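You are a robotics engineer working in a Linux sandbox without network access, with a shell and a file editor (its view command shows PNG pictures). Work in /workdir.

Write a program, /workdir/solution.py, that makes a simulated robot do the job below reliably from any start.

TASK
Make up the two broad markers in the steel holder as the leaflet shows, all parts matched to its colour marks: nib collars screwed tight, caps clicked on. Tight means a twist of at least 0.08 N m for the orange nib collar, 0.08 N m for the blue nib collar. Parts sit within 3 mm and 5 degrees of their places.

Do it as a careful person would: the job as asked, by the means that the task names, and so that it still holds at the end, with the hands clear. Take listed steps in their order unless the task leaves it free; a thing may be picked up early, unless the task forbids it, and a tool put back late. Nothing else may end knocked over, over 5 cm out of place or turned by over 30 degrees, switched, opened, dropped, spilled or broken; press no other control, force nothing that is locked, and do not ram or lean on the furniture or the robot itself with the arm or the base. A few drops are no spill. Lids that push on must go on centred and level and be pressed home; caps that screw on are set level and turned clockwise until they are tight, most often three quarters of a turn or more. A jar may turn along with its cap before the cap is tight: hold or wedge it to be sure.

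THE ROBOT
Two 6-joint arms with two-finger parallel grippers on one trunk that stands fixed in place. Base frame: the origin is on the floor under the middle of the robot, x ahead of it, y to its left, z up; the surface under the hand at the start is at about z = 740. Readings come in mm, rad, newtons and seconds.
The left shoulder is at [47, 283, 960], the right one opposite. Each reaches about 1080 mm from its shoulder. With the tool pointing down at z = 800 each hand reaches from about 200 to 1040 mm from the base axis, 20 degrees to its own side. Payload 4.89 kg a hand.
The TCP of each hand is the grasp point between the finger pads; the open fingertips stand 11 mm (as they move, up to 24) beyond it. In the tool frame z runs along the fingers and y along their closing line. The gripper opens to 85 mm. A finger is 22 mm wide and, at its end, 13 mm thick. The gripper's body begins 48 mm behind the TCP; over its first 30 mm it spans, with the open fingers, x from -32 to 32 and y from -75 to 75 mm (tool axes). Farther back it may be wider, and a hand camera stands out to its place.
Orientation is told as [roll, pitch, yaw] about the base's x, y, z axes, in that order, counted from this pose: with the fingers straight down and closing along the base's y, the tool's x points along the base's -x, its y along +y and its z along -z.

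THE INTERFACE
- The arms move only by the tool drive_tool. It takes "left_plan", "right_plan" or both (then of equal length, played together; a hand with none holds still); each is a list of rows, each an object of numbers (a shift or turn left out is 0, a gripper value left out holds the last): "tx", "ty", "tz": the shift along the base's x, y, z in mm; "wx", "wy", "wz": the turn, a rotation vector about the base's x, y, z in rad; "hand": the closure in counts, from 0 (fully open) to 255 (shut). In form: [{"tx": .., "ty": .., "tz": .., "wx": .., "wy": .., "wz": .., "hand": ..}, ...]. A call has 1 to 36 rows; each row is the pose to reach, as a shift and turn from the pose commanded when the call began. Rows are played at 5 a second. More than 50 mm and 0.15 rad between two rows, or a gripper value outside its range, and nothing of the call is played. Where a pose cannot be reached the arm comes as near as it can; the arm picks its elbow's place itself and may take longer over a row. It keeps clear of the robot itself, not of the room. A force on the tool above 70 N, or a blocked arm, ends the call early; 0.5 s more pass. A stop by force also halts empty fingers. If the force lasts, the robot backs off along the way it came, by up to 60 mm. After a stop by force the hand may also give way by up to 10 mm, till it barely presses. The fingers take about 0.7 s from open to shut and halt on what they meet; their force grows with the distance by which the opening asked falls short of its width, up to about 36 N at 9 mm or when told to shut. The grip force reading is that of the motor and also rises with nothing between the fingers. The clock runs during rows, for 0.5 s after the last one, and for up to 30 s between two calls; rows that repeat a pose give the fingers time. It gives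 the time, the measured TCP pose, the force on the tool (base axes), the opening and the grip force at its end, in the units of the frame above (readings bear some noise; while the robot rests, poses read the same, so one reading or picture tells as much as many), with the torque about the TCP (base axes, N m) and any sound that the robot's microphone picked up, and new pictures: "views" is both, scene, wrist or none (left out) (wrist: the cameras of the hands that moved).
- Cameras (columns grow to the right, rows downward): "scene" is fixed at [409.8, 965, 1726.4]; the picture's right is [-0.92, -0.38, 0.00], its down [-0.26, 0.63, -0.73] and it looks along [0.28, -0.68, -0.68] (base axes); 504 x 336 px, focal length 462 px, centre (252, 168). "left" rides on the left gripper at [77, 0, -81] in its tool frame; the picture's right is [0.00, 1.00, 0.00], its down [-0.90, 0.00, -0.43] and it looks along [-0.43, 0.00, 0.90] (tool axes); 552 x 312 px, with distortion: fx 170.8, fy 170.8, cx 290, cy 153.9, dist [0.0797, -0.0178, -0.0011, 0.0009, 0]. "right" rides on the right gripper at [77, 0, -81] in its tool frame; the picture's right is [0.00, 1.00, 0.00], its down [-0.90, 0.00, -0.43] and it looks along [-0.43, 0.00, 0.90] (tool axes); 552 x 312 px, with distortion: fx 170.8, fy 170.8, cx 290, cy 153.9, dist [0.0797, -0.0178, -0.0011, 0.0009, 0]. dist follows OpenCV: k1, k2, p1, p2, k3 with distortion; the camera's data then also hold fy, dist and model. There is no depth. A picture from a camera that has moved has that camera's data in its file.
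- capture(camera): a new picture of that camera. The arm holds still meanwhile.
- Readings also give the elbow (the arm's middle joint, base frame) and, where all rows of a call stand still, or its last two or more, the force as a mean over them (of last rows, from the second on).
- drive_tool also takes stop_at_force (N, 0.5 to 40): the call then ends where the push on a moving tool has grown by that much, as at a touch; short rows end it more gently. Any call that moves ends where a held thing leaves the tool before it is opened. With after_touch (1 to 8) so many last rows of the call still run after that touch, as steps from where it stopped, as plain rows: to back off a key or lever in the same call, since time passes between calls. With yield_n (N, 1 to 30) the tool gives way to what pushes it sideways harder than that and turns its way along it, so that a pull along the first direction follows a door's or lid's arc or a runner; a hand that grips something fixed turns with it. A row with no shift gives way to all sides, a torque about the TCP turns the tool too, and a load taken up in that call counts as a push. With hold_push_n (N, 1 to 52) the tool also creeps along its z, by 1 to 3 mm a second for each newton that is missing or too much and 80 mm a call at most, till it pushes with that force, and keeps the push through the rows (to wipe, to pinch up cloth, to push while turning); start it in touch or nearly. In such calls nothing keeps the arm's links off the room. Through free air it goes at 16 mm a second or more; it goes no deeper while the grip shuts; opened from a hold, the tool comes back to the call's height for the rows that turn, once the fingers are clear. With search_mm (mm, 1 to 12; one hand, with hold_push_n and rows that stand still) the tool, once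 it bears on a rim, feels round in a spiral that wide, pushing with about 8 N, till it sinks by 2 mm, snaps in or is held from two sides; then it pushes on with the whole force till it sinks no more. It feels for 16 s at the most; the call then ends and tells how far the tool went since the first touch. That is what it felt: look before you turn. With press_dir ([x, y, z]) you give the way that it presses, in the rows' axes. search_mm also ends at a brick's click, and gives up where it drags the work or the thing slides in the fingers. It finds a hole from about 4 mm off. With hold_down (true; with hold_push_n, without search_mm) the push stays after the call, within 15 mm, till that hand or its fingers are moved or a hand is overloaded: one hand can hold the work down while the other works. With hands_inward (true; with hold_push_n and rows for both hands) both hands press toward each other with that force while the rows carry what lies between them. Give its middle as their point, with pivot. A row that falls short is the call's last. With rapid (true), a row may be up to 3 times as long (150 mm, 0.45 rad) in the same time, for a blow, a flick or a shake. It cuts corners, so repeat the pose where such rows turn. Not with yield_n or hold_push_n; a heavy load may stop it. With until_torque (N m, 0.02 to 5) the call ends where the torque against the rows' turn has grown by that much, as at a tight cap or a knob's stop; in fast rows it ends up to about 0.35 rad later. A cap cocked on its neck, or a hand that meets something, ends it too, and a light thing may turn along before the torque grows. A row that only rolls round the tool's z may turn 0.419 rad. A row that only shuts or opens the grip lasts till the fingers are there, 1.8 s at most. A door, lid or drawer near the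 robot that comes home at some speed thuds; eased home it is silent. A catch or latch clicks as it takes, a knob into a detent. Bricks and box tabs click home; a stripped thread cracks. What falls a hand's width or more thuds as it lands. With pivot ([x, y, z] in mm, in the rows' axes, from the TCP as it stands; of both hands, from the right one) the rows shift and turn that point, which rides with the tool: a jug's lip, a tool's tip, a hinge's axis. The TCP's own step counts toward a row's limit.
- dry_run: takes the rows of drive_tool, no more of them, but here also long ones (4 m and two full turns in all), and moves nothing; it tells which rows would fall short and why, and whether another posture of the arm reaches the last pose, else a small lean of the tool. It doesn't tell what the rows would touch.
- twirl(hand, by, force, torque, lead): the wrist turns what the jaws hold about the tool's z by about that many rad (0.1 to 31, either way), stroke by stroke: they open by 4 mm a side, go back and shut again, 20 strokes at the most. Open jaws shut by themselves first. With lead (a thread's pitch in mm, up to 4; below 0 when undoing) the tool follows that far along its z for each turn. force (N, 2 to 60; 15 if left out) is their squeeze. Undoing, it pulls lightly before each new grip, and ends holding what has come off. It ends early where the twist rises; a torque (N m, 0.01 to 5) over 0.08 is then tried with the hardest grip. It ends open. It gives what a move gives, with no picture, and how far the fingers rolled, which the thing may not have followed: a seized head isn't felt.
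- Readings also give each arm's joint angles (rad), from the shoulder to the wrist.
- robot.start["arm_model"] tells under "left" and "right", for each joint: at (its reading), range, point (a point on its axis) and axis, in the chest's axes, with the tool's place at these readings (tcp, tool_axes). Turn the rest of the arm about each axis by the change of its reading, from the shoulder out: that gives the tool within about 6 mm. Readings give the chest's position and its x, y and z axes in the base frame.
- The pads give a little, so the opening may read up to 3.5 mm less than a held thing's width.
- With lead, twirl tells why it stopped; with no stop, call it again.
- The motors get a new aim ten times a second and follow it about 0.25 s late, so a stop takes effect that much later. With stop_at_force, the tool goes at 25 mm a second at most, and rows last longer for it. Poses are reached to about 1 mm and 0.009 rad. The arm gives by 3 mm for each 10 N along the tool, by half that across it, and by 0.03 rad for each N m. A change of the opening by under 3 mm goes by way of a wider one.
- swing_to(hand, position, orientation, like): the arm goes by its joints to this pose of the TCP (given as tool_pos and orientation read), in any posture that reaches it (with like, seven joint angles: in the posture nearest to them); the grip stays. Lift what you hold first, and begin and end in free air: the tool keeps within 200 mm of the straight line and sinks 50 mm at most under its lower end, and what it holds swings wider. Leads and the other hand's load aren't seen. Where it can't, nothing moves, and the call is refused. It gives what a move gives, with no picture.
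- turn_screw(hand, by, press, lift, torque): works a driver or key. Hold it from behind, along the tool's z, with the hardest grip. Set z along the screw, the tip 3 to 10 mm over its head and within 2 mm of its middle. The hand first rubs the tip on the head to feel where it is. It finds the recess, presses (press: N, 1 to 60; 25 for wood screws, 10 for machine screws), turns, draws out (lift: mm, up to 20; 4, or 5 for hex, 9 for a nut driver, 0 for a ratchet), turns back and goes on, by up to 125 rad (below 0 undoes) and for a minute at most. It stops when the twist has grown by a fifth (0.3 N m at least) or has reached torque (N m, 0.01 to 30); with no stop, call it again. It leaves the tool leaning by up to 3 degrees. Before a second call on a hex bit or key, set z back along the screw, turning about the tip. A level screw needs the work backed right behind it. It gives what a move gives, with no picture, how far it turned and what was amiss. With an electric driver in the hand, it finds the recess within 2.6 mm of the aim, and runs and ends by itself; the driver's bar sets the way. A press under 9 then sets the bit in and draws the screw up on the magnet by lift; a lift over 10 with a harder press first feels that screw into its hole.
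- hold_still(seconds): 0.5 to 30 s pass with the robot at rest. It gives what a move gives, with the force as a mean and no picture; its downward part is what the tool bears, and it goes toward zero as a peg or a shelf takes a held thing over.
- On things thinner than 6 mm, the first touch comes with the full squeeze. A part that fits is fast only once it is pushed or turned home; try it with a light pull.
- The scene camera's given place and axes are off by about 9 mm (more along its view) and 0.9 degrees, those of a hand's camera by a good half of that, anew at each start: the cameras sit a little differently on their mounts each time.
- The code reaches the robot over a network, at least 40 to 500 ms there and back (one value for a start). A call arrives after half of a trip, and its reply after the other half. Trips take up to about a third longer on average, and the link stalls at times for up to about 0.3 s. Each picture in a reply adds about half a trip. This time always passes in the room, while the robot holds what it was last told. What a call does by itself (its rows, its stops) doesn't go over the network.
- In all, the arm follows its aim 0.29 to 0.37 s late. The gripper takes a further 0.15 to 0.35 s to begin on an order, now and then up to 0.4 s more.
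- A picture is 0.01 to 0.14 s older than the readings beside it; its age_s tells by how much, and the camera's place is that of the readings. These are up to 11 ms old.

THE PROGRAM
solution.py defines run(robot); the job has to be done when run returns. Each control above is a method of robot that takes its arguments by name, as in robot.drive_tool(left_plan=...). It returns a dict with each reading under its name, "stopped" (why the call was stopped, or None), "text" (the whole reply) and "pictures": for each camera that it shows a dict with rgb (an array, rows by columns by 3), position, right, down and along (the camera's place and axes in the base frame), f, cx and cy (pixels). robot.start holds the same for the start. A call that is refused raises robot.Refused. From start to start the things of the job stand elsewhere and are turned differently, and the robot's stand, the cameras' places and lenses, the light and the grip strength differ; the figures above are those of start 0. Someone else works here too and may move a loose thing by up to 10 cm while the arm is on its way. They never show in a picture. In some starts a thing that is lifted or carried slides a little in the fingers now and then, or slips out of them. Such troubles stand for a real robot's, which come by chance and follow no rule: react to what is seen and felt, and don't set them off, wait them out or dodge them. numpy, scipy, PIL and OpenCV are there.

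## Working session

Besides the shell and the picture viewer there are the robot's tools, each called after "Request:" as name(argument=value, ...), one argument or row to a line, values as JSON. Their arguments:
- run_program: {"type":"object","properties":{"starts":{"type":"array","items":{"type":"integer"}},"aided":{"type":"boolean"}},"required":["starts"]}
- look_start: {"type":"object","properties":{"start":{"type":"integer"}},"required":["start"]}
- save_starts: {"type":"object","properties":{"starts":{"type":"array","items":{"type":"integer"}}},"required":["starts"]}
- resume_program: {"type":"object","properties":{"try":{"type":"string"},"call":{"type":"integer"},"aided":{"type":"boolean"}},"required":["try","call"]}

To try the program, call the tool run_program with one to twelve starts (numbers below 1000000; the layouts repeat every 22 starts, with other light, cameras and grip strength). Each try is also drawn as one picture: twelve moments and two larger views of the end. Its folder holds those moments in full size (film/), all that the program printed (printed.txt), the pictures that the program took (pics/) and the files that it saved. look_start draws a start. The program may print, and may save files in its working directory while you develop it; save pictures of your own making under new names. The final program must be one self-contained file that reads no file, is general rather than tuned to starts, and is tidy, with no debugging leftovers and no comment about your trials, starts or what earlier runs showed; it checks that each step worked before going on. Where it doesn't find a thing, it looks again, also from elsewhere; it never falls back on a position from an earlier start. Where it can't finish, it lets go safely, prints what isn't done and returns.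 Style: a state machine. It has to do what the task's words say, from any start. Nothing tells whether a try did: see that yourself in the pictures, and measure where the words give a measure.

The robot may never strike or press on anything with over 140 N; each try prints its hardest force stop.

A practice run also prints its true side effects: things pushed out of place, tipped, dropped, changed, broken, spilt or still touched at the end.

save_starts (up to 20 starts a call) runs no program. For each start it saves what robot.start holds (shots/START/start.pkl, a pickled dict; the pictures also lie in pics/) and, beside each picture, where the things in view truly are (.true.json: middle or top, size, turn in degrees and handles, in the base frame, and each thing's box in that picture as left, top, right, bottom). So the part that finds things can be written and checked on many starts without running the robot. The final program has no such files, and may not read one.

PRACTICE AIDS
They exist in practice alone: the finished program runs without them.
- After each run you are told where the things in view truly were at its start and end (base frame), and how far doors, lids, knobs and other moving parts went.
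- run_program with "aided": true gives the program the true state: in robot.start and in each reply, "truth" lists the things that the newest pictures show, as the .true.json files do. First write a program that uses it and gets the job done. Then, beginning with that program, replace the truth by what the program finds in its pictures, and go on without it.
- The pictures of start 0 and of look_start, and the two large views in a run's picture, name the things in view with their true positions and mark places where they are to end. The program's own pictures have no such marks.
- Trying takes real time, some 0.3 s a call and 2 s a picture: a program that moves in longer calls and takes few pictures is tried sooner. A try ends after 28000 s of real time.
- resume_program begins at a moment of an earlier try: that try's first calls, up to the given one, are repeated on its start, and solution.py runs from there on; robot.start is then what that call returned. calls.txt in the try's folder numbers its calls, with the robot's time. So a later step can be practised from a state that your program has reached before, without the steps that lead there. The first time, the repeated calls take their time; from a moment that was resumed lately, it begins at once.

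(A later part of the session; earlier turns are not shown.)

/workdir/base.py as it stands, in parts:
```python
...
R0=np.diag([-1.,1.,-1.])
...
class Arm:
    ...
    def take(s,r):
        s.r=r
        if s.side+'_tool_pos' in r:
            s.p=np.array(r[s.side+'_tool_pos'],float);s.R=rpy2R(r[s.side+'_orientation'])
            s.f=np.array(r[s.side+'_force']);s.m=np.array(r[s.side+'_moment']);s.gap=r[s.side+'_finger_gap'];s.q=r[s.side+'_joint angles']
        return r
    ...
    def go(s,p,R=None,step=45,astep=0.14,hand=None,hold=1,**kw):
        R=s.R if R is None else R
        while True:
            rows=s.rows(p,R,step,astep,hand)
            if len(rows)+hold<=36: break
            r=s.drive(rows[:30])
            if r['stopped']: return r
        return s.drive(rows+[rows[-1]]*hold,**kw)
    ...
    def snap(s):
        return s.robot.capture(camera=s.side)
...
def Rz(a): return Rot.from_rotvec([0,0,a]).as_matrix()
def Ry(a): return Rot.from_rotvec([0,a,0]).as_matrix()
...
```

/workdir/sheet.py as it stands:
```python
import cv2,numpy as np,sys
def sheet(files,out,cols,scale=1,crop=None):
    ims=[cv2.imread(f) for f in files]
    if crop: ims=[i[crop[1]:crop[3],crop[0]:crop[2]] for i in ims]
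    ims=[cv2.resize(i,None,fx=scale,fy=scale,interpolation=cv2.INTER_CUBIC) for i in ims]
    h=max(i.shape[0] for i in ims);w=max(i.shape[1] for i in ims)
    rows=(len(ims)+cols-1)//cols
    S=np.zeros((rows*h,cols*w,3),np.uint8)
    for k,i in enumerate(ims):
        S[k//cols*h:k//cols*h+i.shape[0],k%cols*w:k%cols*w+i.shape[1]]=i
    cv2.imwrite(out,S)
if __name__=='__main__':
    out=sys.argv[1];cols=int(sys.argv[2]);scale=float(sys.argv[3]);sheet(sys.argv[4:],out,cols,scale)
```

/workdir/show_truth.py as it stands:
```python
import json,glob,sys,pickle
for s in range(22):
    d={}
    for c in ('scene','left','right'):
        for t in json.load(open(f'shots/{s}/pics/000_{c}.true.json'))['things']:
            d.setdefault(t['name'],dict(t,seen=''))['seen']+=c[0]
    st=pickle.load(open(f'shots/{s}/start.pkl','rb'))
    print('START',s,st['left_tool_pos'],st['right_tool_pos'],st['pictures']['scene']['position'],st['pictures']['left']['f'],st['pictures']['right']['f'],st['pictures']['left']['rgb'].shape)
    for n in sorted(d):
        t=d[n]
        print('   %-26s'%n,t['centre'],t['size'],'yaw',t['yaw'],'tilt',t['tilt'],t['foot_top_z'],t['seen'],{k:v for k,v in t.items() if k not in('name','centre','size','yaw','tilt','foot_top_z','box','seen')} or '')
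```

Request:
run_program(
  starts=[14,19],
  aided=true,
)

```text
start 14: the program ran to its end; ended at 48 s after 16 calls; force stops 0; side effects: none; picture: runs/005_start14/film.png
truly, at the start (base frame, mm): orange marker barrel middle [610.0, -100.0, 785.0], turned -126.0 degrees; orange ink cartridge middle [841.0, -57.0, 798.0], turned -90.0 degrees; blue marker barrel middle [830.0, 82.0, 793.0], turned 76.0 degrees; blue ink cartridge middle [841.0, 7.0, 798.0], turned -90.0 degrees; orange nib collar middle [660.0, 182.0, 775.0], turned -92.0 degrees; orange broad marker cap middle [761.0, -178.0, 766.0], turned -74.0 degrees; blue nib collar middle [932.0, 48.0, 767.0], turned 77.0 degrees; blue broad marker cap middle [772.0, 114.0, 766.0], turned 113.0 degrees; steel marker holder middle [726.0, -25.0, 766.0], turned -90.0 degrees
truly, at the end (base frame, mm): orange marker barrel middle [610.0, -100.0, 785.0], turned -126.0 degrees; orange ink cartridge middle [841.0, -57.0, 798.0], turned -90.0 degrees; blue marker barrel middle [830.0, 82.0, 793.0], turned 76.0 degrees; blue ink cartridge middle [841.0, 7.0, 798.0], turned -90.0 degrees; orange nib collar middle [660.0, 182.0, 775.0], turned -92.0 degrees; orange broad marker cap middle [761.0, -178.0, 766.0], turned -74.0 degrees; blue nib collar middle [932.0, 48.0, 767.0], turned 77.0 degrees; blue broad marker cap middle [772.0, 114.0, 766.0], turned 113.0 degrees; steel marker holder middle [726.0, -25.0, 766.0], turned -90.0 degrees
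orange marker barrel {'name': 'orange marker barrel', 'centre': [610.0, -100.0, 785.0], 'size': [32.0, 32.0, 90.0], 'yaw': -126.0, 'tilt': 0, 'foot_top_z': [740.0, 830.0]} [ 611.1 -100.4  799.7]
orange nib collar {'name': 'orange nib collar', 'centre': [660.0, 182.0, 775.0], 'size': [30.0, 30.0, 54.0], 'yaw': -92.0, 'tilt': 0, 'foot_top_z': [748.0, 802.0]} [680.2 182.5 785.8]

start 19: the program ran to its end; ended at 74 s after 24 calls; force stops 0; side effects: none; picture: runs/005_start19/film.png
truly, at the start (base frame, mm): orange marker barrel middle [833.0, -293.0, 793.0], turned 42.0 degrees; orange ink cartridge middle [841.0, -107.0, 798.0], turned -90.0 degrees; blue marker barrel middle [659.0, -153.0, 793.0], turned 167.0 degrees; blue ink cartridge middle [841.0, -43.0, 798.0], turned -90.0 degrees; orange nib collar middle [832.0, 150.0, 775.0], turned -32.0 degrees; orange broad marker cap middle [620.0, 6.0, 758.0], turned 14.0 degrees; blue nib collar middle [881.0, -59.0, 775.0], turned -62.0 degrees; blue broad marker cap middle [614.0, -65.0, 755.0], turned -93.0 degrees; steel marker holder middle [726.0, -75.0, 766.0], turned -90.0 degrees
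truly, at the end (base frame, mm): orange marker barrel middle [833.0, -293.0, 793.0], turned 42.0 degrees; orange ink cartridge middle [841.0, -107.0, 798.0], turned -90.0 degrees; blue marker barrel middle [659.0, -153.0, 793.0], turned 167.0 degrees; blue ink cartridge middle [841.0, -43.0, 798.0], turned -90.0 degrees; orange nib collar middle [832.0, 150.0, 775.0], turned -32.0 degrees; orange broad marker cap middle [620.0, 6.0, 758.0], turned 14.0 degrees; blue nib collar middle [881.0, -59.0, 775.0], turned -62.0 degrees; blue broad marker cap middle [614.0, -65.0, 755.0], turned -93.0 degrees; steel marker holder middle [726.0, -75.0, 766.0], turned -90.0 degrees
blue marker barrel {'name': 'blue marker barrel', 'centre': [659.0, -153.0, 793.0], 'size': [32.0, 32.0, 90.0], 'yaw': 167.0, 'tilt': 0, 'foot_top_z': [748.0, 838.0]} [ 659.1 -152.7  799.5]
orange broad marker cap {'name': 'orange broad marker cap', 'centre': [620.0, 6.0, 758.0], 'size': [30.0, 30.0, 37.0], 'yaw': 14.0, 'tilt': 0, 'foot_top_z': [740.0, 777.0]} [640.4   7.5 786.7]
blue broad marker cap {'name': 'blue broad marker cap', 'centre': [614.0, -65.0, 755.0], 'size': [30.0, 30.0, 37.0], 'yaw': -93.0, 'tilt': 89, 'foot_top_z': [736.0, 773.0]} [633.2 -65.  783.2]
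STOP stopped in row 5 (right hand): the force on the tool changed by as much as was asked; the commanded pose now lies on the row's line, as far along as the tool got
```

```bash
cd /workdir; ls runs/005_start14/pics/*.png runs/005_start19/pics/*.png | xargs -n1 basename | tr '\n' ' '
```

```text
000_left.png 000_right.png 000_scene.png 002_right.png 004_right.png 004_scene.png 007_right.png 013_left.png 015_left.png 015_scene.png 018_left.png 000_left.png 000_right.png 000_scene.png 002_right.png 004_right.png 004_scene.png 007_right.png 013_left.png 015_left.png 015_scene.png 018_left.png 024_right.png 026_right.png 026_scene.png 029_right.png 
```

```bash
cd /workdir; python3 - <<'E'
from sheet import sheet
A='runs/005_start14/pics/';B='runs/005_start19/pics/'
sheet([A+'004_right.png',A+'007_right.png',A+'015_left.png',A+'018_left.png',B+'015_left.png',B+'026_right.png'],'tmp/a.png',3,2.2,(140,0,440,260))
sheet([A+'004_scene.png',A+'015_scene.png',B+'015_scene.png',B+'026_scene.png'],'tmp/b.png',2,1.6)
E
```

```text
(no output)
```

View /workdir/tmp/a.png

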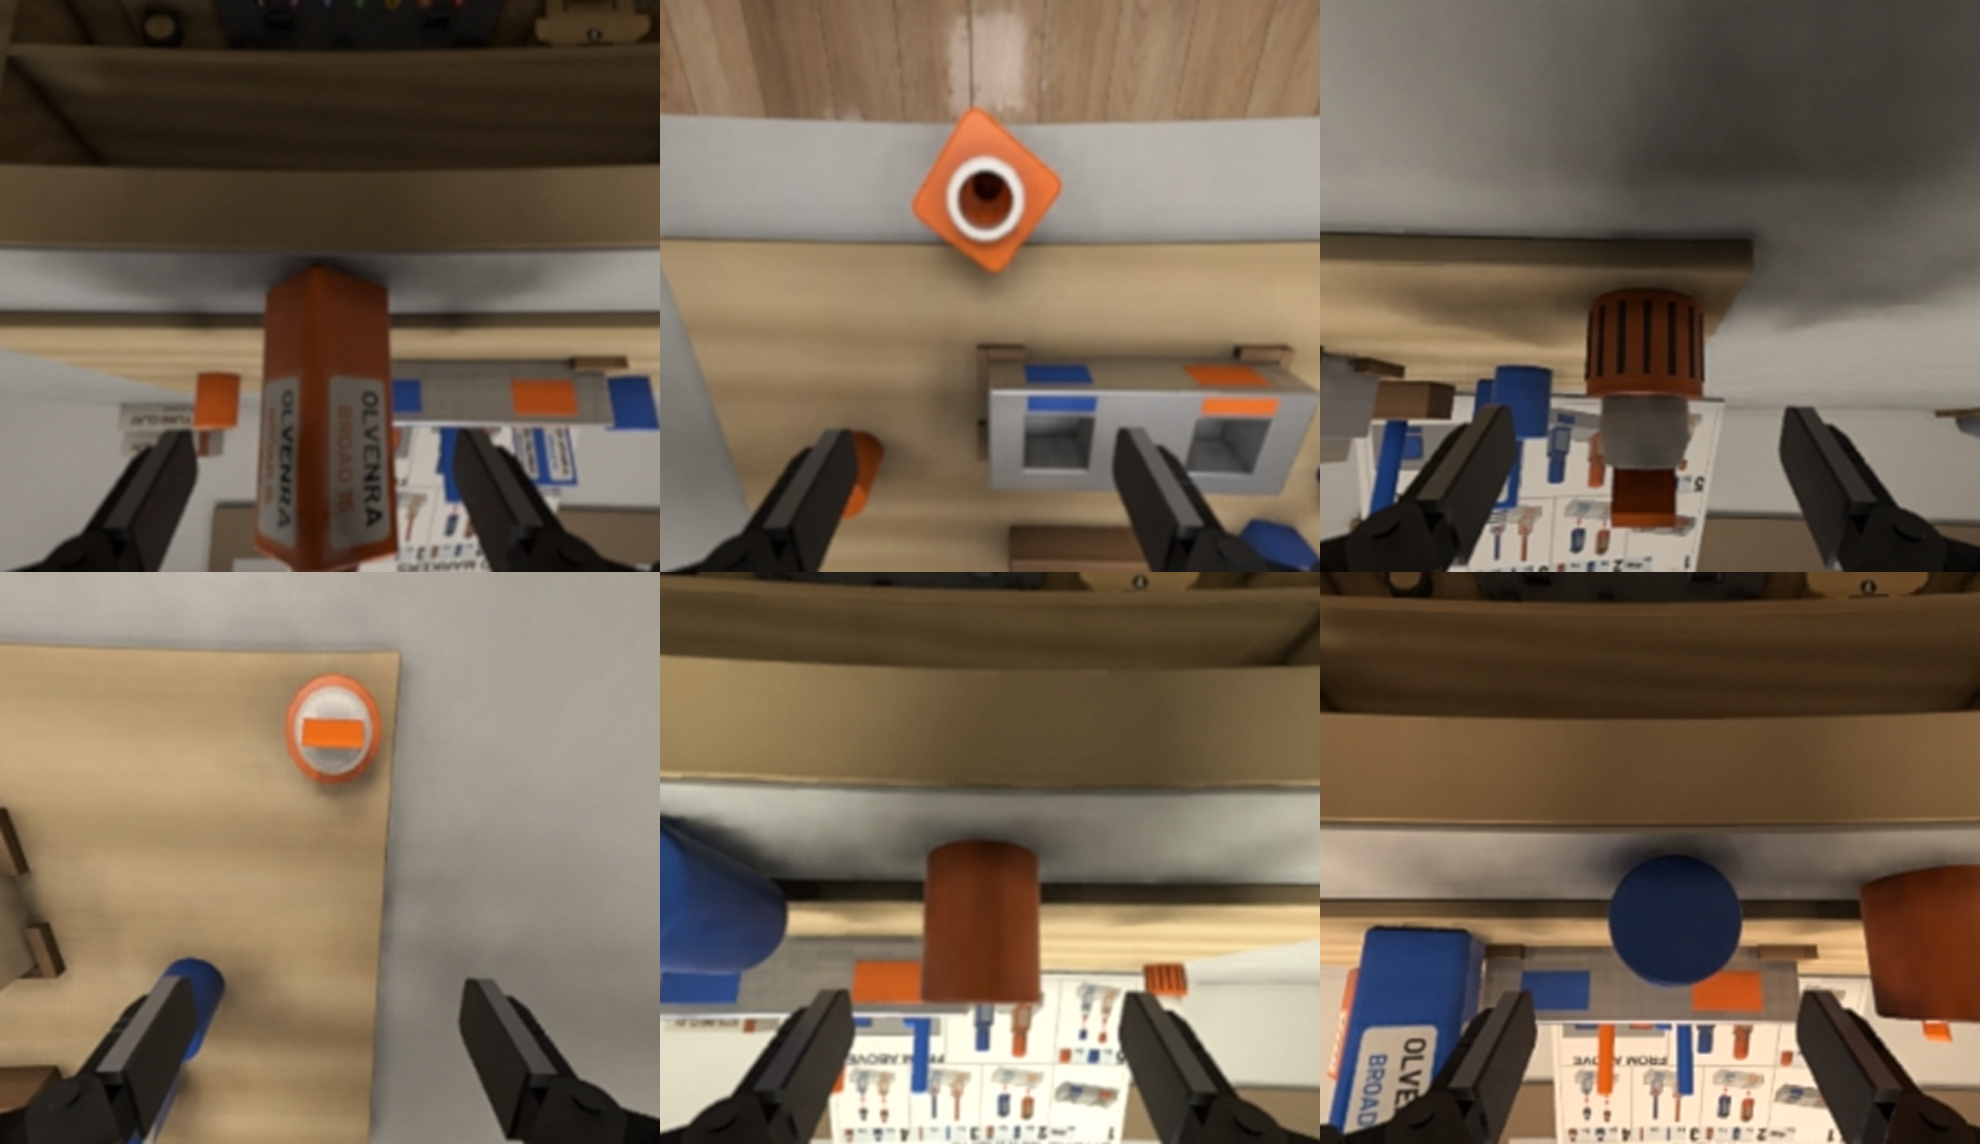

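View /workdir/tmp/b.png

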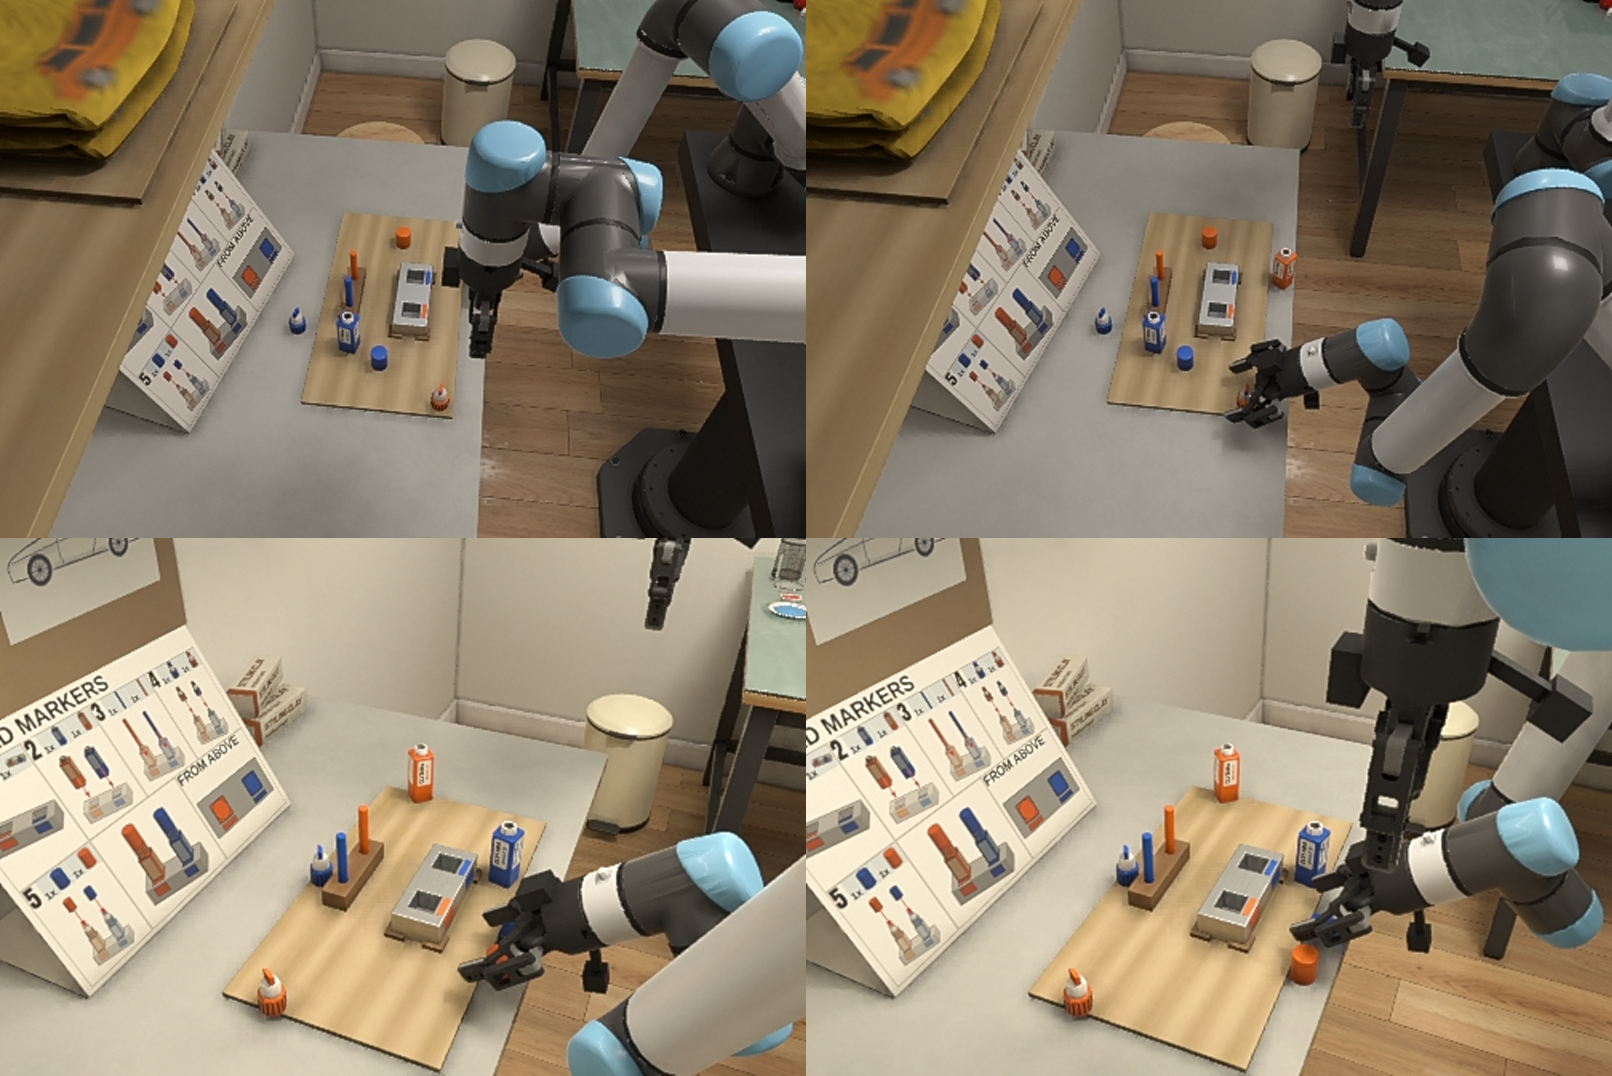

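```bash
cd /workdir
cat > e3.py <<'E'
def run(robot):
    A={'left':Arm(robot,'left'),'right':Arm(robot,'right')}
    T={t['name']:t for t in robot.start['truth']}
    h=np.array(T['steel marker holder']['centre'])+[0,0,18]
    out=[]
    for side,sg in (('left',1),('right',-1)):
        a=A[side];o=A['right' if sg>0 else 'left']
        o.go([560,-sg*450,1050],R0)
        for yaw,pitch,d,off in [(0,0,130,(20,0)),(0,0,110,(70,0)),(0,-0.5,120,(0,0)),(0,0,200,(20,80*sg)),(-1.5*sg,0,110,(30,0)),(-2.6*sg,0,110,(30,0)),(-1.5*sg,0,130,(-30,0)),(0,0,110,(0,0)),(1.5*sg,0,110,(30,0)),(1.5*sg,-0.4,110,(0,0)),(0,0,110,(30,0))]:
            Rr=Rz(yaw)@Ry(pitch)@R0
            p=h+Rz(yaw)@np.array([off[0],off[1],0])+[0,0,d]
            r=a.go(p,Rr,hold=2)
            pic=a.snap()['pictures'][side]
            r=robot.hold_still(seconds=0.5);a.take(r)
            pic2=a.snap()['pictures'][side]
            out.append(dict(side=side,p=a.p,R=a.R,pic=pic,pic2=pic2,q=a.q))
            print(side,(a.p-p).round(1),pic2['position']-pic['position'],(a.R.T@(pic2['position']-a.p)).round(2))
    pickle.dump((T,out),open('cal.pkl','wb'))
E
cat base.py e3.py > solution.py
```

```text
(no output)
```

Request:
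run_program(
  starts=[1,13],
  aided=true,
)

```text
start 1: the program ran to its end; ended at 146 s after 90 calls; force stops 0; side effects: none; picture: runs/006_start1/film.png
truly, at the start (base frame, mm): orange marker barrel middle [652.0, -44.0, 793.0], turned 0.0 degrees; orange ink cartridge middle [841.0, 93.0, 798.0], turned -90.0 degrees; blue marker barrel middle [887.0, 337.0, 793.0], turned 94.0 degrees; blue ink cartridge middle [841.0, 157.0, 798.0], turned -90.0 degrees; orange nib collar middle [871.0, 281.0, 775.0], turned 173.0 degrees; orange broad marker cap middle [732.0, -173.0, 758.0], turned 99.0 degrees; blue nib collar middle [935.0, 45.0, 767.0], turned -144.0 degrees; blue broad marker cap middle [925.0, 135.0, 758.0], turned 153.0 degrees; steel marker holder middle [726.0, 125.0, 766.0], turned -90.0 degrees
truly, at the end (base frame, mm): orange marker barrel middle [652.0, -44.0, 793.0], turned 0.0 degrees; orange ink cartridge middle [841.0, 93.0, 798.0], turned -90.0 degrees; blue marker barrel middle [887.0, 337.0, 793.0], turned 94.0 degrees; blue ink cartridge middle [841.0, 157.0, 798.0], turned -90.0 degrees; orange nib collar middle [871.0, 281.0, 775.0], turned 173.0 degrees; orange broad marker cap middle [732.0, -173.0, 758.0], turned 99.0 degrees; blue nib collar middle [935.0, 45.0, 767.0], turned -144.0 degrees; blue broad marker cap middle [925.0, 135.0, 758.0], turned 153.0 degrees; steel marker holder middle [726.0, 125.0, 766.0], turned -90.0 degrees; marker project board middle [766.0, 125.0, 757.0], turned -90.0 degrees; broad marker leaflet middle [1114.0, 172.0, 873.0], turned -102.0 degrees
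left [ 0.   1.3 -0.7] [-0.1  0.   0. ] [ 77.   -0.3 -81.9]
left [-0.5 -0.7  0.9] [0. 0. 0.] [ 77.1  -0.4 -81.9]
left [ 0.1 -0.2 -0.2] [0. 0. 0.] [ 76.54  -0.54 -82.16]
left [-0.8 -0.2 -0.2] [ 0.  -0.1 -0.1] [ 76.9   -0.47 -82.21]
left [ 0.5 -0.1  0.8] [0. 0. 0.] [ 76.7   -0.18 -81.9 ]
left [ 0.2  0.4 -0.3] [0. 0. 0.] [ 76.64   0.17 -81.8 ]
left [ 0.4 -0.2 -0.5] [0.1 0.  0. ] [ 76.23   0.14 -81.95]
left [-0.3  0.3  0.6] [0. 0. 0.] [ 77.03  -0.67 -81.69]
left [ 0.6  0.1 -0.2] [0. 0. 0.] [ 77.61   0.25 -82.16]
left [-0.2  0.   0.2] [0. 0. 0.] [ 77.2    0.12 -82.26]
left [-0.2 -0.1  0.5] [0. 0. 0.] [ 76.67  -0.6  -81.85]
right [-0.5  1.5  1.6] [ 0.  -0.1  0. ] [ 77.1  -0.6 -81.4]
right [-9.2 -1.1  2.6] [0.  0.  0.1] [ 77.34  -0.44 -81.46]
right [-0.7 -0.4  0.1] [0. 0. 0.] [ 77.08  -0.49 -81.67]
right [0.7 0.7 0.1] [0. 0. 0.] [ 77.53  -0.56 -81.69]
right [ 0.5 -0.1 -0.4] [0.  0.  0.1] [ 77.49   0.34 -81.56]
right [-1.  -0.4  0.2] [0. 0. 0.] [ 76.86   0.46 -81.35]
right [ 0.  -0.3 -0.1] [0. 0. 0.] [ 77.16   0.7  -81.4 ]
right [ 0.7 -0.3  0. ] [0. 0. 0.] [ 77.06  -0.32 -81.35]
right [-0.   0.8 -0.1] [0.  0.  0.1] [ 76.65  -0.43 -81.49]
right [-0.6 -5.  -0.2] [0.  0.  0.1] [ 76.52  -0.15 -81.38]
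right [-0.1 -0.5  0.2] [0. 0. 0.] [ 77.47  -0.1  -81.7 ]

start 13: the program ran to its end; ended at 107 s after 90 calls; force stops 0; side effects: none; picture: runs/006_start13/film.png
truly, at the start (base frame, mm): orange marker barrel middle [879.0, -283.0, 756.0], turned 179.0 degrees; orange ink cartridge middle [891.0, -7.0, 798.0], turned -90.0 degrees; blue marker barrel middle [715.0, 205.0, 793.0], turned -64.0 degrees; blue ink cartridge middle [891.0, 57.0, 798.0], turned -90.0 degrees; orange nib collar middle [917.0, 116.0, 775.0], turned -102.0 degrees; orange broad marker cap middle [973.0, -15.0, 758.0], turned 42.0 degrees; blue nib collar middle [866.0, -86.0, 775.0], turned -78.0 degrees; blue broad marker cap middle [915.0, 278.0, 755.0], turned 3.0 degrees; steel marker holder middle [776.0, 25.0, 766.0], turned -90.0 degrees
truly, at the end (base frame, mm): orange marker barrel middle [879.0, -283.0, 756.0], turned 179.0 degrees; orange ink cartridge middle [891.0, -7.0, 798.0], turned -90.0 degrees; blue marker barrel middle [715.0, 205.0, 793.0], turned -64.0 degrees; blue ink cartridge middle [891.0, 57.0, 798.0], turned -90.0 degrees; orange nib collar middle [917.0, 116.0, 775.0], turned -102.0 degrees; orange broad marker cap middle [973.0, -15.0, 758.0], turned 42.0 degrees; blue nib collar middle [866.0, -86.0, 775.0], turned -78.0 degrees; blue broad marker cap middle [915.0, 278.0, 755.0], turned 3.0 degrees; steel marker holder middle [776.0, 25.0, 766.0], turned -90.0 degrees; marker project board middle [816.0, 25.0, 757.0], turned -90.0 degrees; broad marker leaflet middle [1132.0, 107.0, 873.0], turned -86.0 degrees
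left [-1.4  0.5  0.4] [-0.1  0.   0.1] [ 77.2  -0.2 -82. ]
left [0.8 0.  0.1] [0. 0. 0.] [ 77.1  -0.2 -81.9]
left [ 0.2 -0.2  0.1] [0. 0. 0.] [ 76.73  -0.13 -82.03]
left [ 0.7 -0.2 -0.8] [ 0.  -0.1  0.1] [ 77.25  -0.48 -82.27]
left [-0.8  0.1  0.8] [-0.1  0.   0. ] [ 76.73  -0.27 -81.8 ]
left [ 0.2  0.3 -0.5] [ 0.   0.  -0.1] [ 7.643e+01  2.000e-02 -8.185e+01]
left [-0.6 -0.2 -0.5] [ 0.  -0.1  0. ] [ 76.74  -0.31 -81.68]
left [ 0.6 -0.1  0.5] [ 0.  -0.1  0. ] [ 76.9   -0.59 -82.  ]
left [-0.   0.5 -0.4] [ 0.  -0.1  0. ] [ 77.34   0.24 -81.8 ]
left [ 0.3 -0.8  0.8] [0.1 0.2 0. ] [ 77.01   0.11 -81.85]
left [ 0.1  0.5 -0.4] [0. 0. 0.] [ 77.43  -0.7  -81.79]
right [-1.6 -1.   0.7] [ 0.  -0.1  0. ] [ 77.3   0.2 -81.5]
right [ 1.2  0.4 -0.9] [0. 0. 0.] [ 77.3   -0.25 -81.3 ]
right [0.8 0.1 0.4] [0.1 0.  0. ] [ 7.707e+01 -6.000e-02 -8.189e+01]
right [-0.3 -1.2 -0.6] [0. 0. 0.] [ 7.725e+01 -2.000e-02 -8.177e+01]
right [-0.4  1.   1.3] [0. 0. 0.] [ 77.13   0.45 -81.2 ]
right [ 0.   0.1 -1. ] [0.  0.1 0. ] [ 76.45  -0.12 -81.55]
right [ 0.1 -0.1  0.5] [0. 0. 0.] [ 77.12   0.62 -81.55]
right [-0.2 -0.3 -0.2] [-0.1  0.   0. ] [ 7.724e+01 -8.000e-02 -8.145e+01]
right [ 0.2  0.6 -0.6] [0. 0. 0.] [ 76.96  -0.73 -81.5 ]
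right [ 0.4 -0.3  0.6] [ 0.1 -0.1  0. ] [ 76.74  -0.77 -81.62]
right [-0.6 -0.1 -0.1] [0.  0.1 0. ] [ 7.737e+01  8.000e-02 -8.171e+01]
```

```bash
cd /workdir; ls runs/006_start1 | head; python3 - <<'E'
import pickle,cv2,numpy as np
T,out=pickle.load(open('runs/006_start1/cal.pkl','rb'))
ims=[o['pic2']['rgb'][:,:,::-1] for o in out]
ims=[ims[i] for i in (0,1,2,4,5,9,11,13,16)]
cv2.imwrite('tmp/a.png',np.vstack([np.hstack(ims[i:i+3]) for i in (0,3,6)]))
T,out2=pickle.load(open('runs/006_start13/cal.pkl','rb'))
ims=[cv2.resize(o['pic2']['rgb'][70:170,210:370,::-1],None,fx=6,fy=6,interpolation=cv2.INTER_NEAREST) for o in (out[1],out[12],out2[1],out2[12])]
cv2.imwrite('tmp/b.png',np.vstack([np.hstack(ims[i:i+2]) for i in (0,2)]))
E
```

```text
cal.pkl
calls.txt
film
film.png
pics
printed.txt
solution.py
```

View /workdir/tmp/a.png

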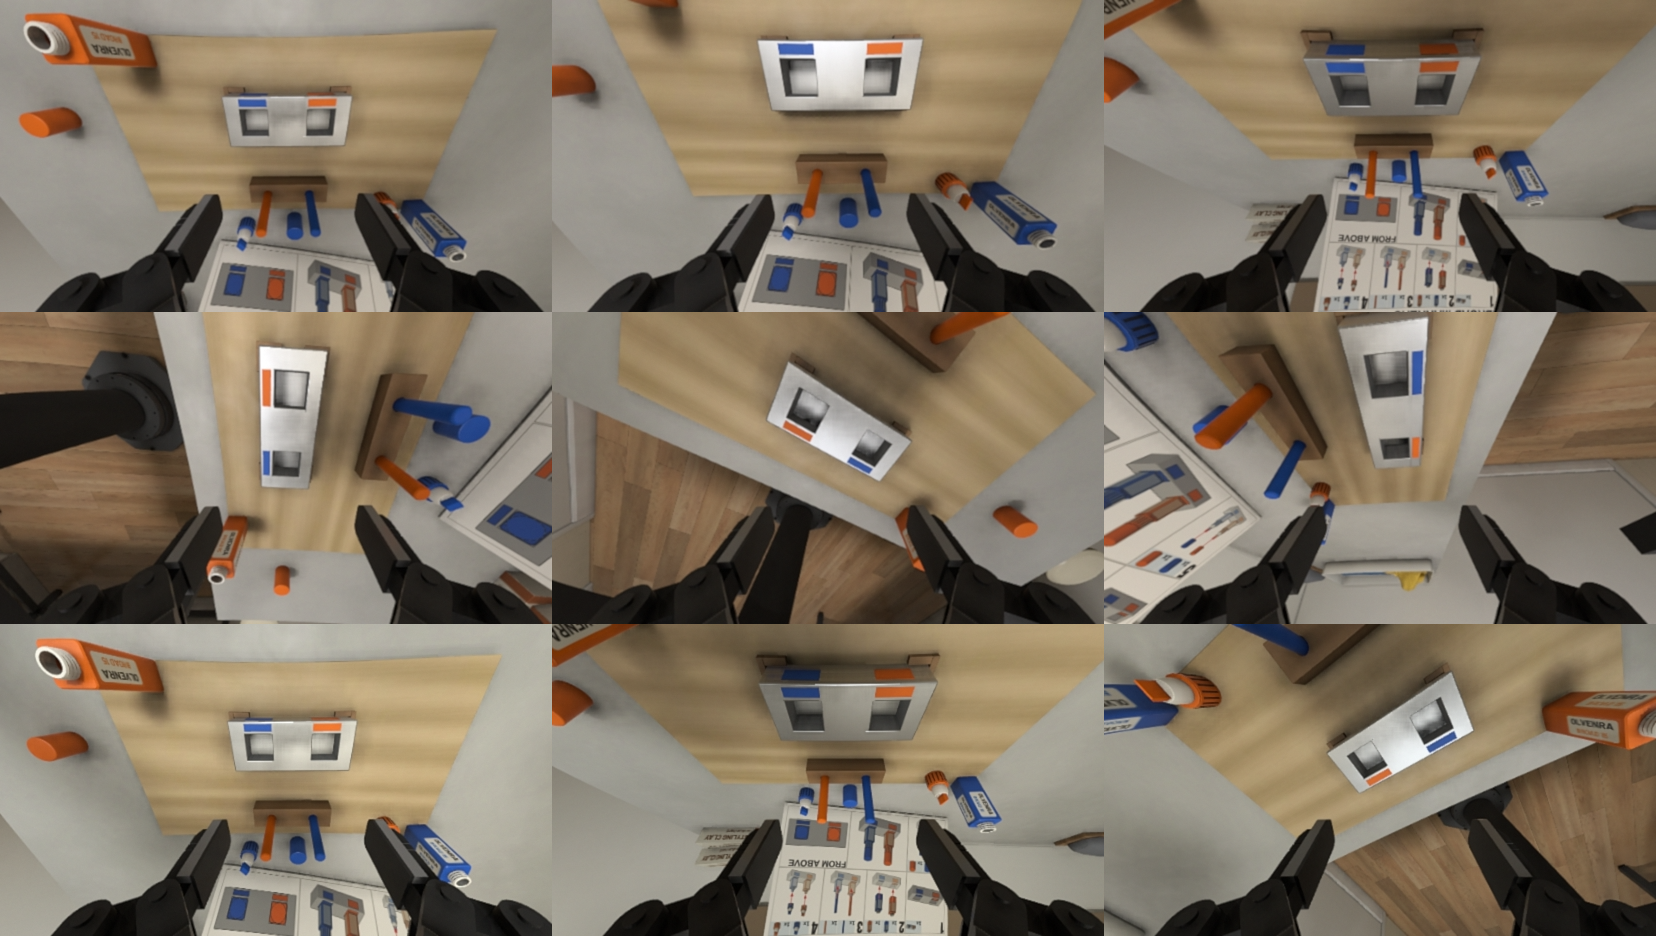

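View /workdir/tmp/b.png

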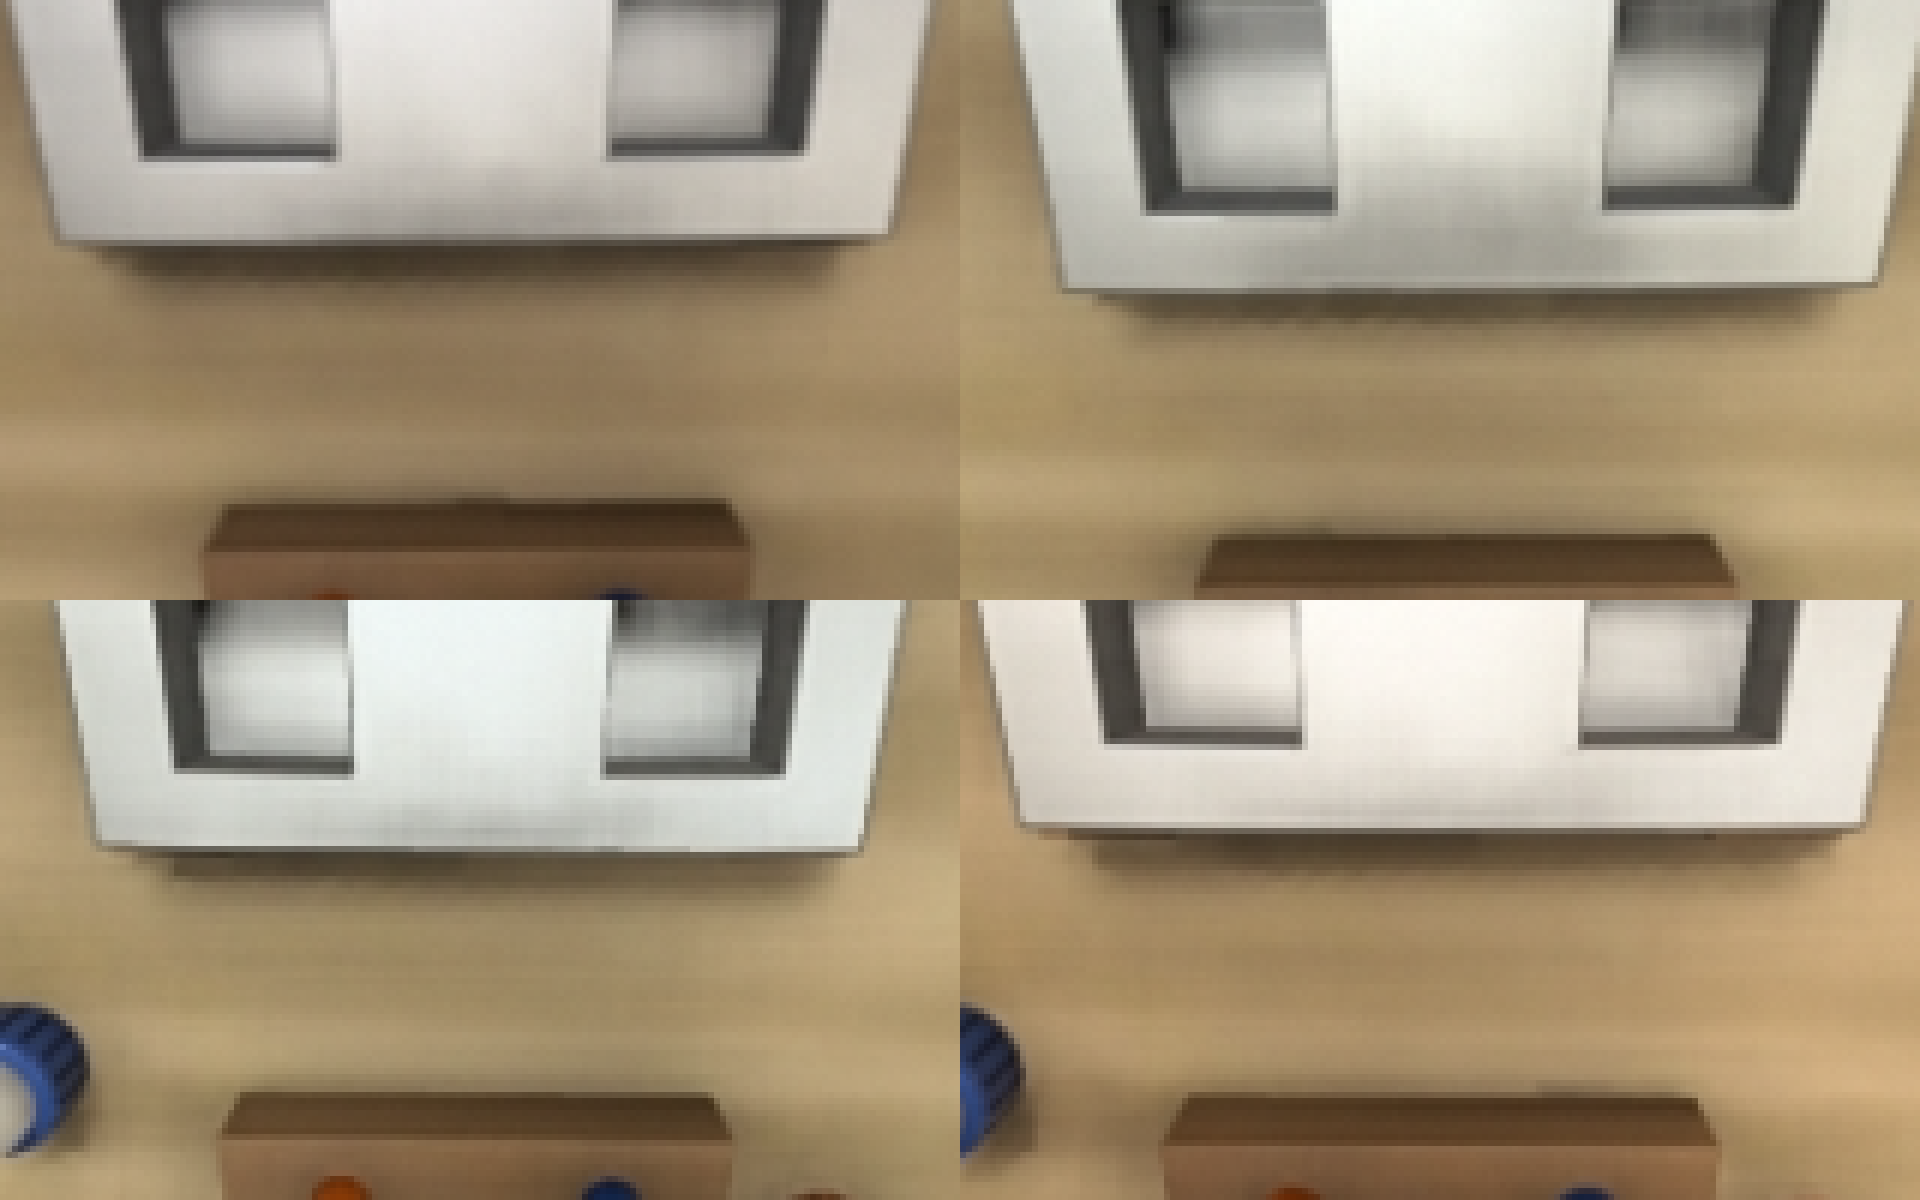

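```bash
cd /workdir; cat > cal1.py <<'E'
from lib0 import *
from scipy.optimize import least_squares
from scipy.ndimage import map_coordinates
import sys
np.set_printoptions(precision=3,suppress=True,linewidth=200)
def campose(pic,c):
    R=np.c_[pic['right'],pic['down'],pic['along']];u,_,v=np.linalg.svd(R);R=u@v
    return pic['position']+R@c[:3],R@cv2.Rodrigues(np.array(c[3:6],float))[0]
def proj(pic,pose,P,ex=(0,0,0,0)):
    q=(P-pose[0])@pose[1];x=q[...,0]/q[...,2];y=q[...,1]/q[...,2];r2=x*x+y*y
    k1,k2,p1,p2,k3=pic['dist'];g=1+(k1+ex[3])*r2+k2*r2*r2
    f=pic['f']*(1+ex[0])
    return np.stack([pic['cx']+ex[1]+f*(x*g+2*p1*x*y+p2*(r2+2*x*x)),pic['cy']+ex[2]+f*(y*g+p1*(r2+2*y*y)+2*p2*x*y)],-1)
def rect(x0,x1,y0,y1,n,sign):
    P=[];N=[]
    t=np.linspace(0.15,0.85,n)
    for a,b,nn in(((x0,y0),(x0,y1),(-1,0)),((x1,y0),(x1,y1),(1,0)),((x0,y0),(x1,y0),(0,-1)),((x0,y1),(x1,y1),(0,1))):
        P+=[np.array(a)+(np.array(b)-a)*k for k in t];N+=[np.array(nn)*sign]*n
    return np.array(P,float),np.array(N,float)
def model(g):
    W,D,sy,sw,sx,m0,m1,mw=g
    rs=[rect(-D,D,-W,W,12,1)]
    for s in(-1,1):
        rs.append(rect(sx-sw,sx+sw,s*sy-sw,s*sy+sw,6,-1));rs.append(rect(m0,m1,s*sy-mw,s*sy+mw,6,-1))
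    kind=np.concatenate([np.full(len(r[0]),i) for i,r in enumerate(rs)])
    return np.vstack([r[0] for r in rs]),np.vstack([r[1] for r in rs]),kind
def world(P,h): return np.c_[P,np.zeros(len(P))]@Rz(h[3]).T+h[:3]
if __name__=='__main__':
  T,out=pickle.load(open(sys.argv[1],'rb'))
  h=np.r_[np.array(T['steel marker holder']['centre'])+[0,0,18],0.]
  if len(sys.argv)>2:
    ims=[]
    for o in (out[1],out[12]):
        gy,gx=np.meshgrid(np.arange(-100,100,.2),np.arange(-50,50,.2));uv=proj(o['pic2'],campose(o['pic2'],np.zeros(6)),np.stack([gx+h[0],gy+h[1],gx*0+h[2]],-1)).astype('f4')
        ims.append(cv2.remap(o['pic2']['rgb'][:,:,::-1],uv[...,0],uv[...,1],cv2.INTER_CUBIC))
    cv2.imwrite('tmp/a.png',np.vstack(ims));sys.exit()
  g=np.array([74,31,40,17,0,-29,-19,15.]);c={'left':np.zeros(6),'right':np.zeros(6)};ex={'left':np.zeros(4),'right':np.zeros(4)}
  for it,(rng,kinds,free) in enumerate([(9,[0],0),(6,[0],0),(4,[0],0),(3,range(5),1),(2,range(5),1),(2,range(5),1),(2,range(5),2),(2,range(5),2)]):
    obs=[]
    for o in out:
        pic=o['pic2'];pose=campose(pic,c[o['side']]);P,N,K=model(g);e=ex[o['side']]
        uv=proj(pic,pose,world(P,h),e);tg=proj(pic,pose,world(P+N[:,::-1]*[1,-1],h),e)-uv;n=tg[:,::-1]*[1,-1];n/=np.linalg.norm(n,axis=1)[:,None]
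        n*=np.sign(((proj(pic,pose,world(P+N,h),e)-uv)*n).sum(1))[:,None]
        s=np.arange(-rng-1,rng+1.01,.25);xy=uv[:,None]+s[None,:,None]*n[:,None]
        img=pic['rgb'].astype('f4');pr=np.stack([map_coordinates(img[...,k],[xy[...,1],xy[...,0]],order=3,mode='nearest') for k in range(3)],-1)
        ch=np.where((K==2)[:,None],pr[...,0],pr[...,2]);d=ch[:,:-4]-ch[:,4:];sm=s[2:-2]
        i=d[:,1:-1].argmax(1)+1;a=np.arange(len(i));y0,y1,y2=d[a,i-1],d[a,i],d[a,i+1];off=sm[i]+.25*.5*(y0-y2)/(y0-2*y1+y2-1e-9)
        ok=(y1>15)&(abs(off)<rng)&np.isin(K,kinds)&(uv[:,1]>3)&(uv[:,1]<190)
        obs.append((o,ok,uv+off[:,None]*n,n,K))
    def unpack(x): return {'left':x[:6],'right':x[6:12]},x[12:16],(np.r_[x[16:24]] if free else g),({'left':x[24:28],'right':x[28:32]} if free>1 else ex)
    def res(x,split=False):
        cc,hh,gg,ee=unpack(x);W=world(model(gg)[0],hh)
        r=[((proj(o['pic2'],campose(o['pic2'],cc[o['side']]),W,ee[o['side']])-m)*n).sum(1)[ok] for o,ok,m,n,K in obs]
        return r if split else np.concatenate(r)
    x=np.r_[c['left'],c['right'],h,g,ex['left'],ex['right']][:[16,24,32][free]]
    x=least_squares(res,x,loss='cauchy',f_scale=max(.2,rng/8),x_scale='jac').x;c,h,g,ex=unpack(x)
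    if it in(2,5,7):print(it,'med',np.median(abs(res(x))),'\n L',c['left'],'R',c['right'],'\n h',h,'g',g,'\n ex',ex)
    if it==5: print([float(np.median(abs(r)).round(2)) for r in res(x,True)])
E
python3 cal1.py runs/006_start1/cal.pkl x; python3 cal1.py runs/006_start1/cal.pkl;python3 cal1.py runs/006_start13/cal.pkl
```

```text
2 med 0.25517046342106875 
 L [ 0.791 -3.642  4.172 -0.009  0.004  0.011] R [-3.09  -2.975  5.045 -0.003 -0.006  0.007] 
 h [725.625 124.218 782.643  -0.   ] g [ 74.  31.  40.  17.   0. -29. -19.  15.] 
 ex {'left': array([0., 0., 0., 0.]), 'right': array([0., 0., 0., 0.])}
5 med 0.16269306016549018 
 L [ 1.539 -2.782  6.257 -0.005  0.     0.01 ] R [-3.671 -2.544  7.253 -0.    -0.003  0.007] 
 h [725.546 124.247 783.837  -0.004] g [ 72.933  30.084  40.113  16.708   0.014 -27.592 -19.439  15.927] 
 ex {'left': array([0., 0., 0., 0.]), 'right': array([0., 0., 0., 0.])}
[0.12, 0.15, 0.2, 0.19, 0.13, 0.23, 0.18, 0.2, 0.2, 0.17, 0.16, 0.16, 0.16, 0.2, 0.14, 0.14, 0.18, 0.16, 0.16, 0.12, 0.21, 0.15]
7 med 0.1603829291305125 
 L [ 1.514 -2.761  5.936 -0.009  0.     0.01 ] R [-3.626 -2.555  7.452 -0.003 -0.005  0.007] 
 h [725.53  124.246 783.843  -0.004] g [ 72.963  30.093  40.13   16.715   0.016 -27.591 -19.44   15.933] 
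 ex {'left': array([-0.   , -0.016,  0.673, -0.001]), 'right': array([-0.002, -0.305,  0.475, -0.004])}
2 med 0.2852953793532616 
 L [ -1.232  -1.53  -13.096  -0.005   0.01   -0.007] R [ 0.183 -1.76   3.905 -0.004 -0.002 -0.004] 
 h [775.66   23.938 782.364   0.003] g [ 74.  31.  40.  17.   0. -29. -19.  15.] 
 ex {'left': array([0., 0., 0., 0.]), 'right': array([0., 0., 0., 0.])}
5 med 0.17288210079911842 
 L [ -0.263  -0.821 -10.495  -0.001   0.006  -0.008] R [-0.398 -1.825  6.068 -0.003  0.001 -0.004] 
 h [775.609  23.986 783.631  -0.   ] g [ 72.823  30.014  40.071  16.833   0.01  -27.74  -19.338  15.996] 
 ex {'left': array([0., 0., 0., 0.]), 'right': array([0., 0., 0., 0.])}
[0.15, 0.12, 0.2, 0.12, 0.14, 0.22, 0.16, 0.18, 0.27, 0.27, 0.13, 0.18, 0.16, 0.26, 0.11, 0.14, 0.16, 0.11, 0.18, 0.2, 0.37, 0.16]
7 med 0.1691284548215075 
 L [ -0.226  -0.754 -11.513  -0.004   0.004  -0.007] R [-0.164 -2.102  7.93  -0.004 -0.004 -0.004] 
 h [775.605  23.968 783.66   -0.002] g [ 72.832  30.01   40.06   16.836   0.003 -27.733 -19.33   16.008] 
 ex {'left': array([ 0.004, -0.41 ,  0.637, -0.001]), 'right': array([-0.009, -0.808, -0.022, -0.01 ])}
```

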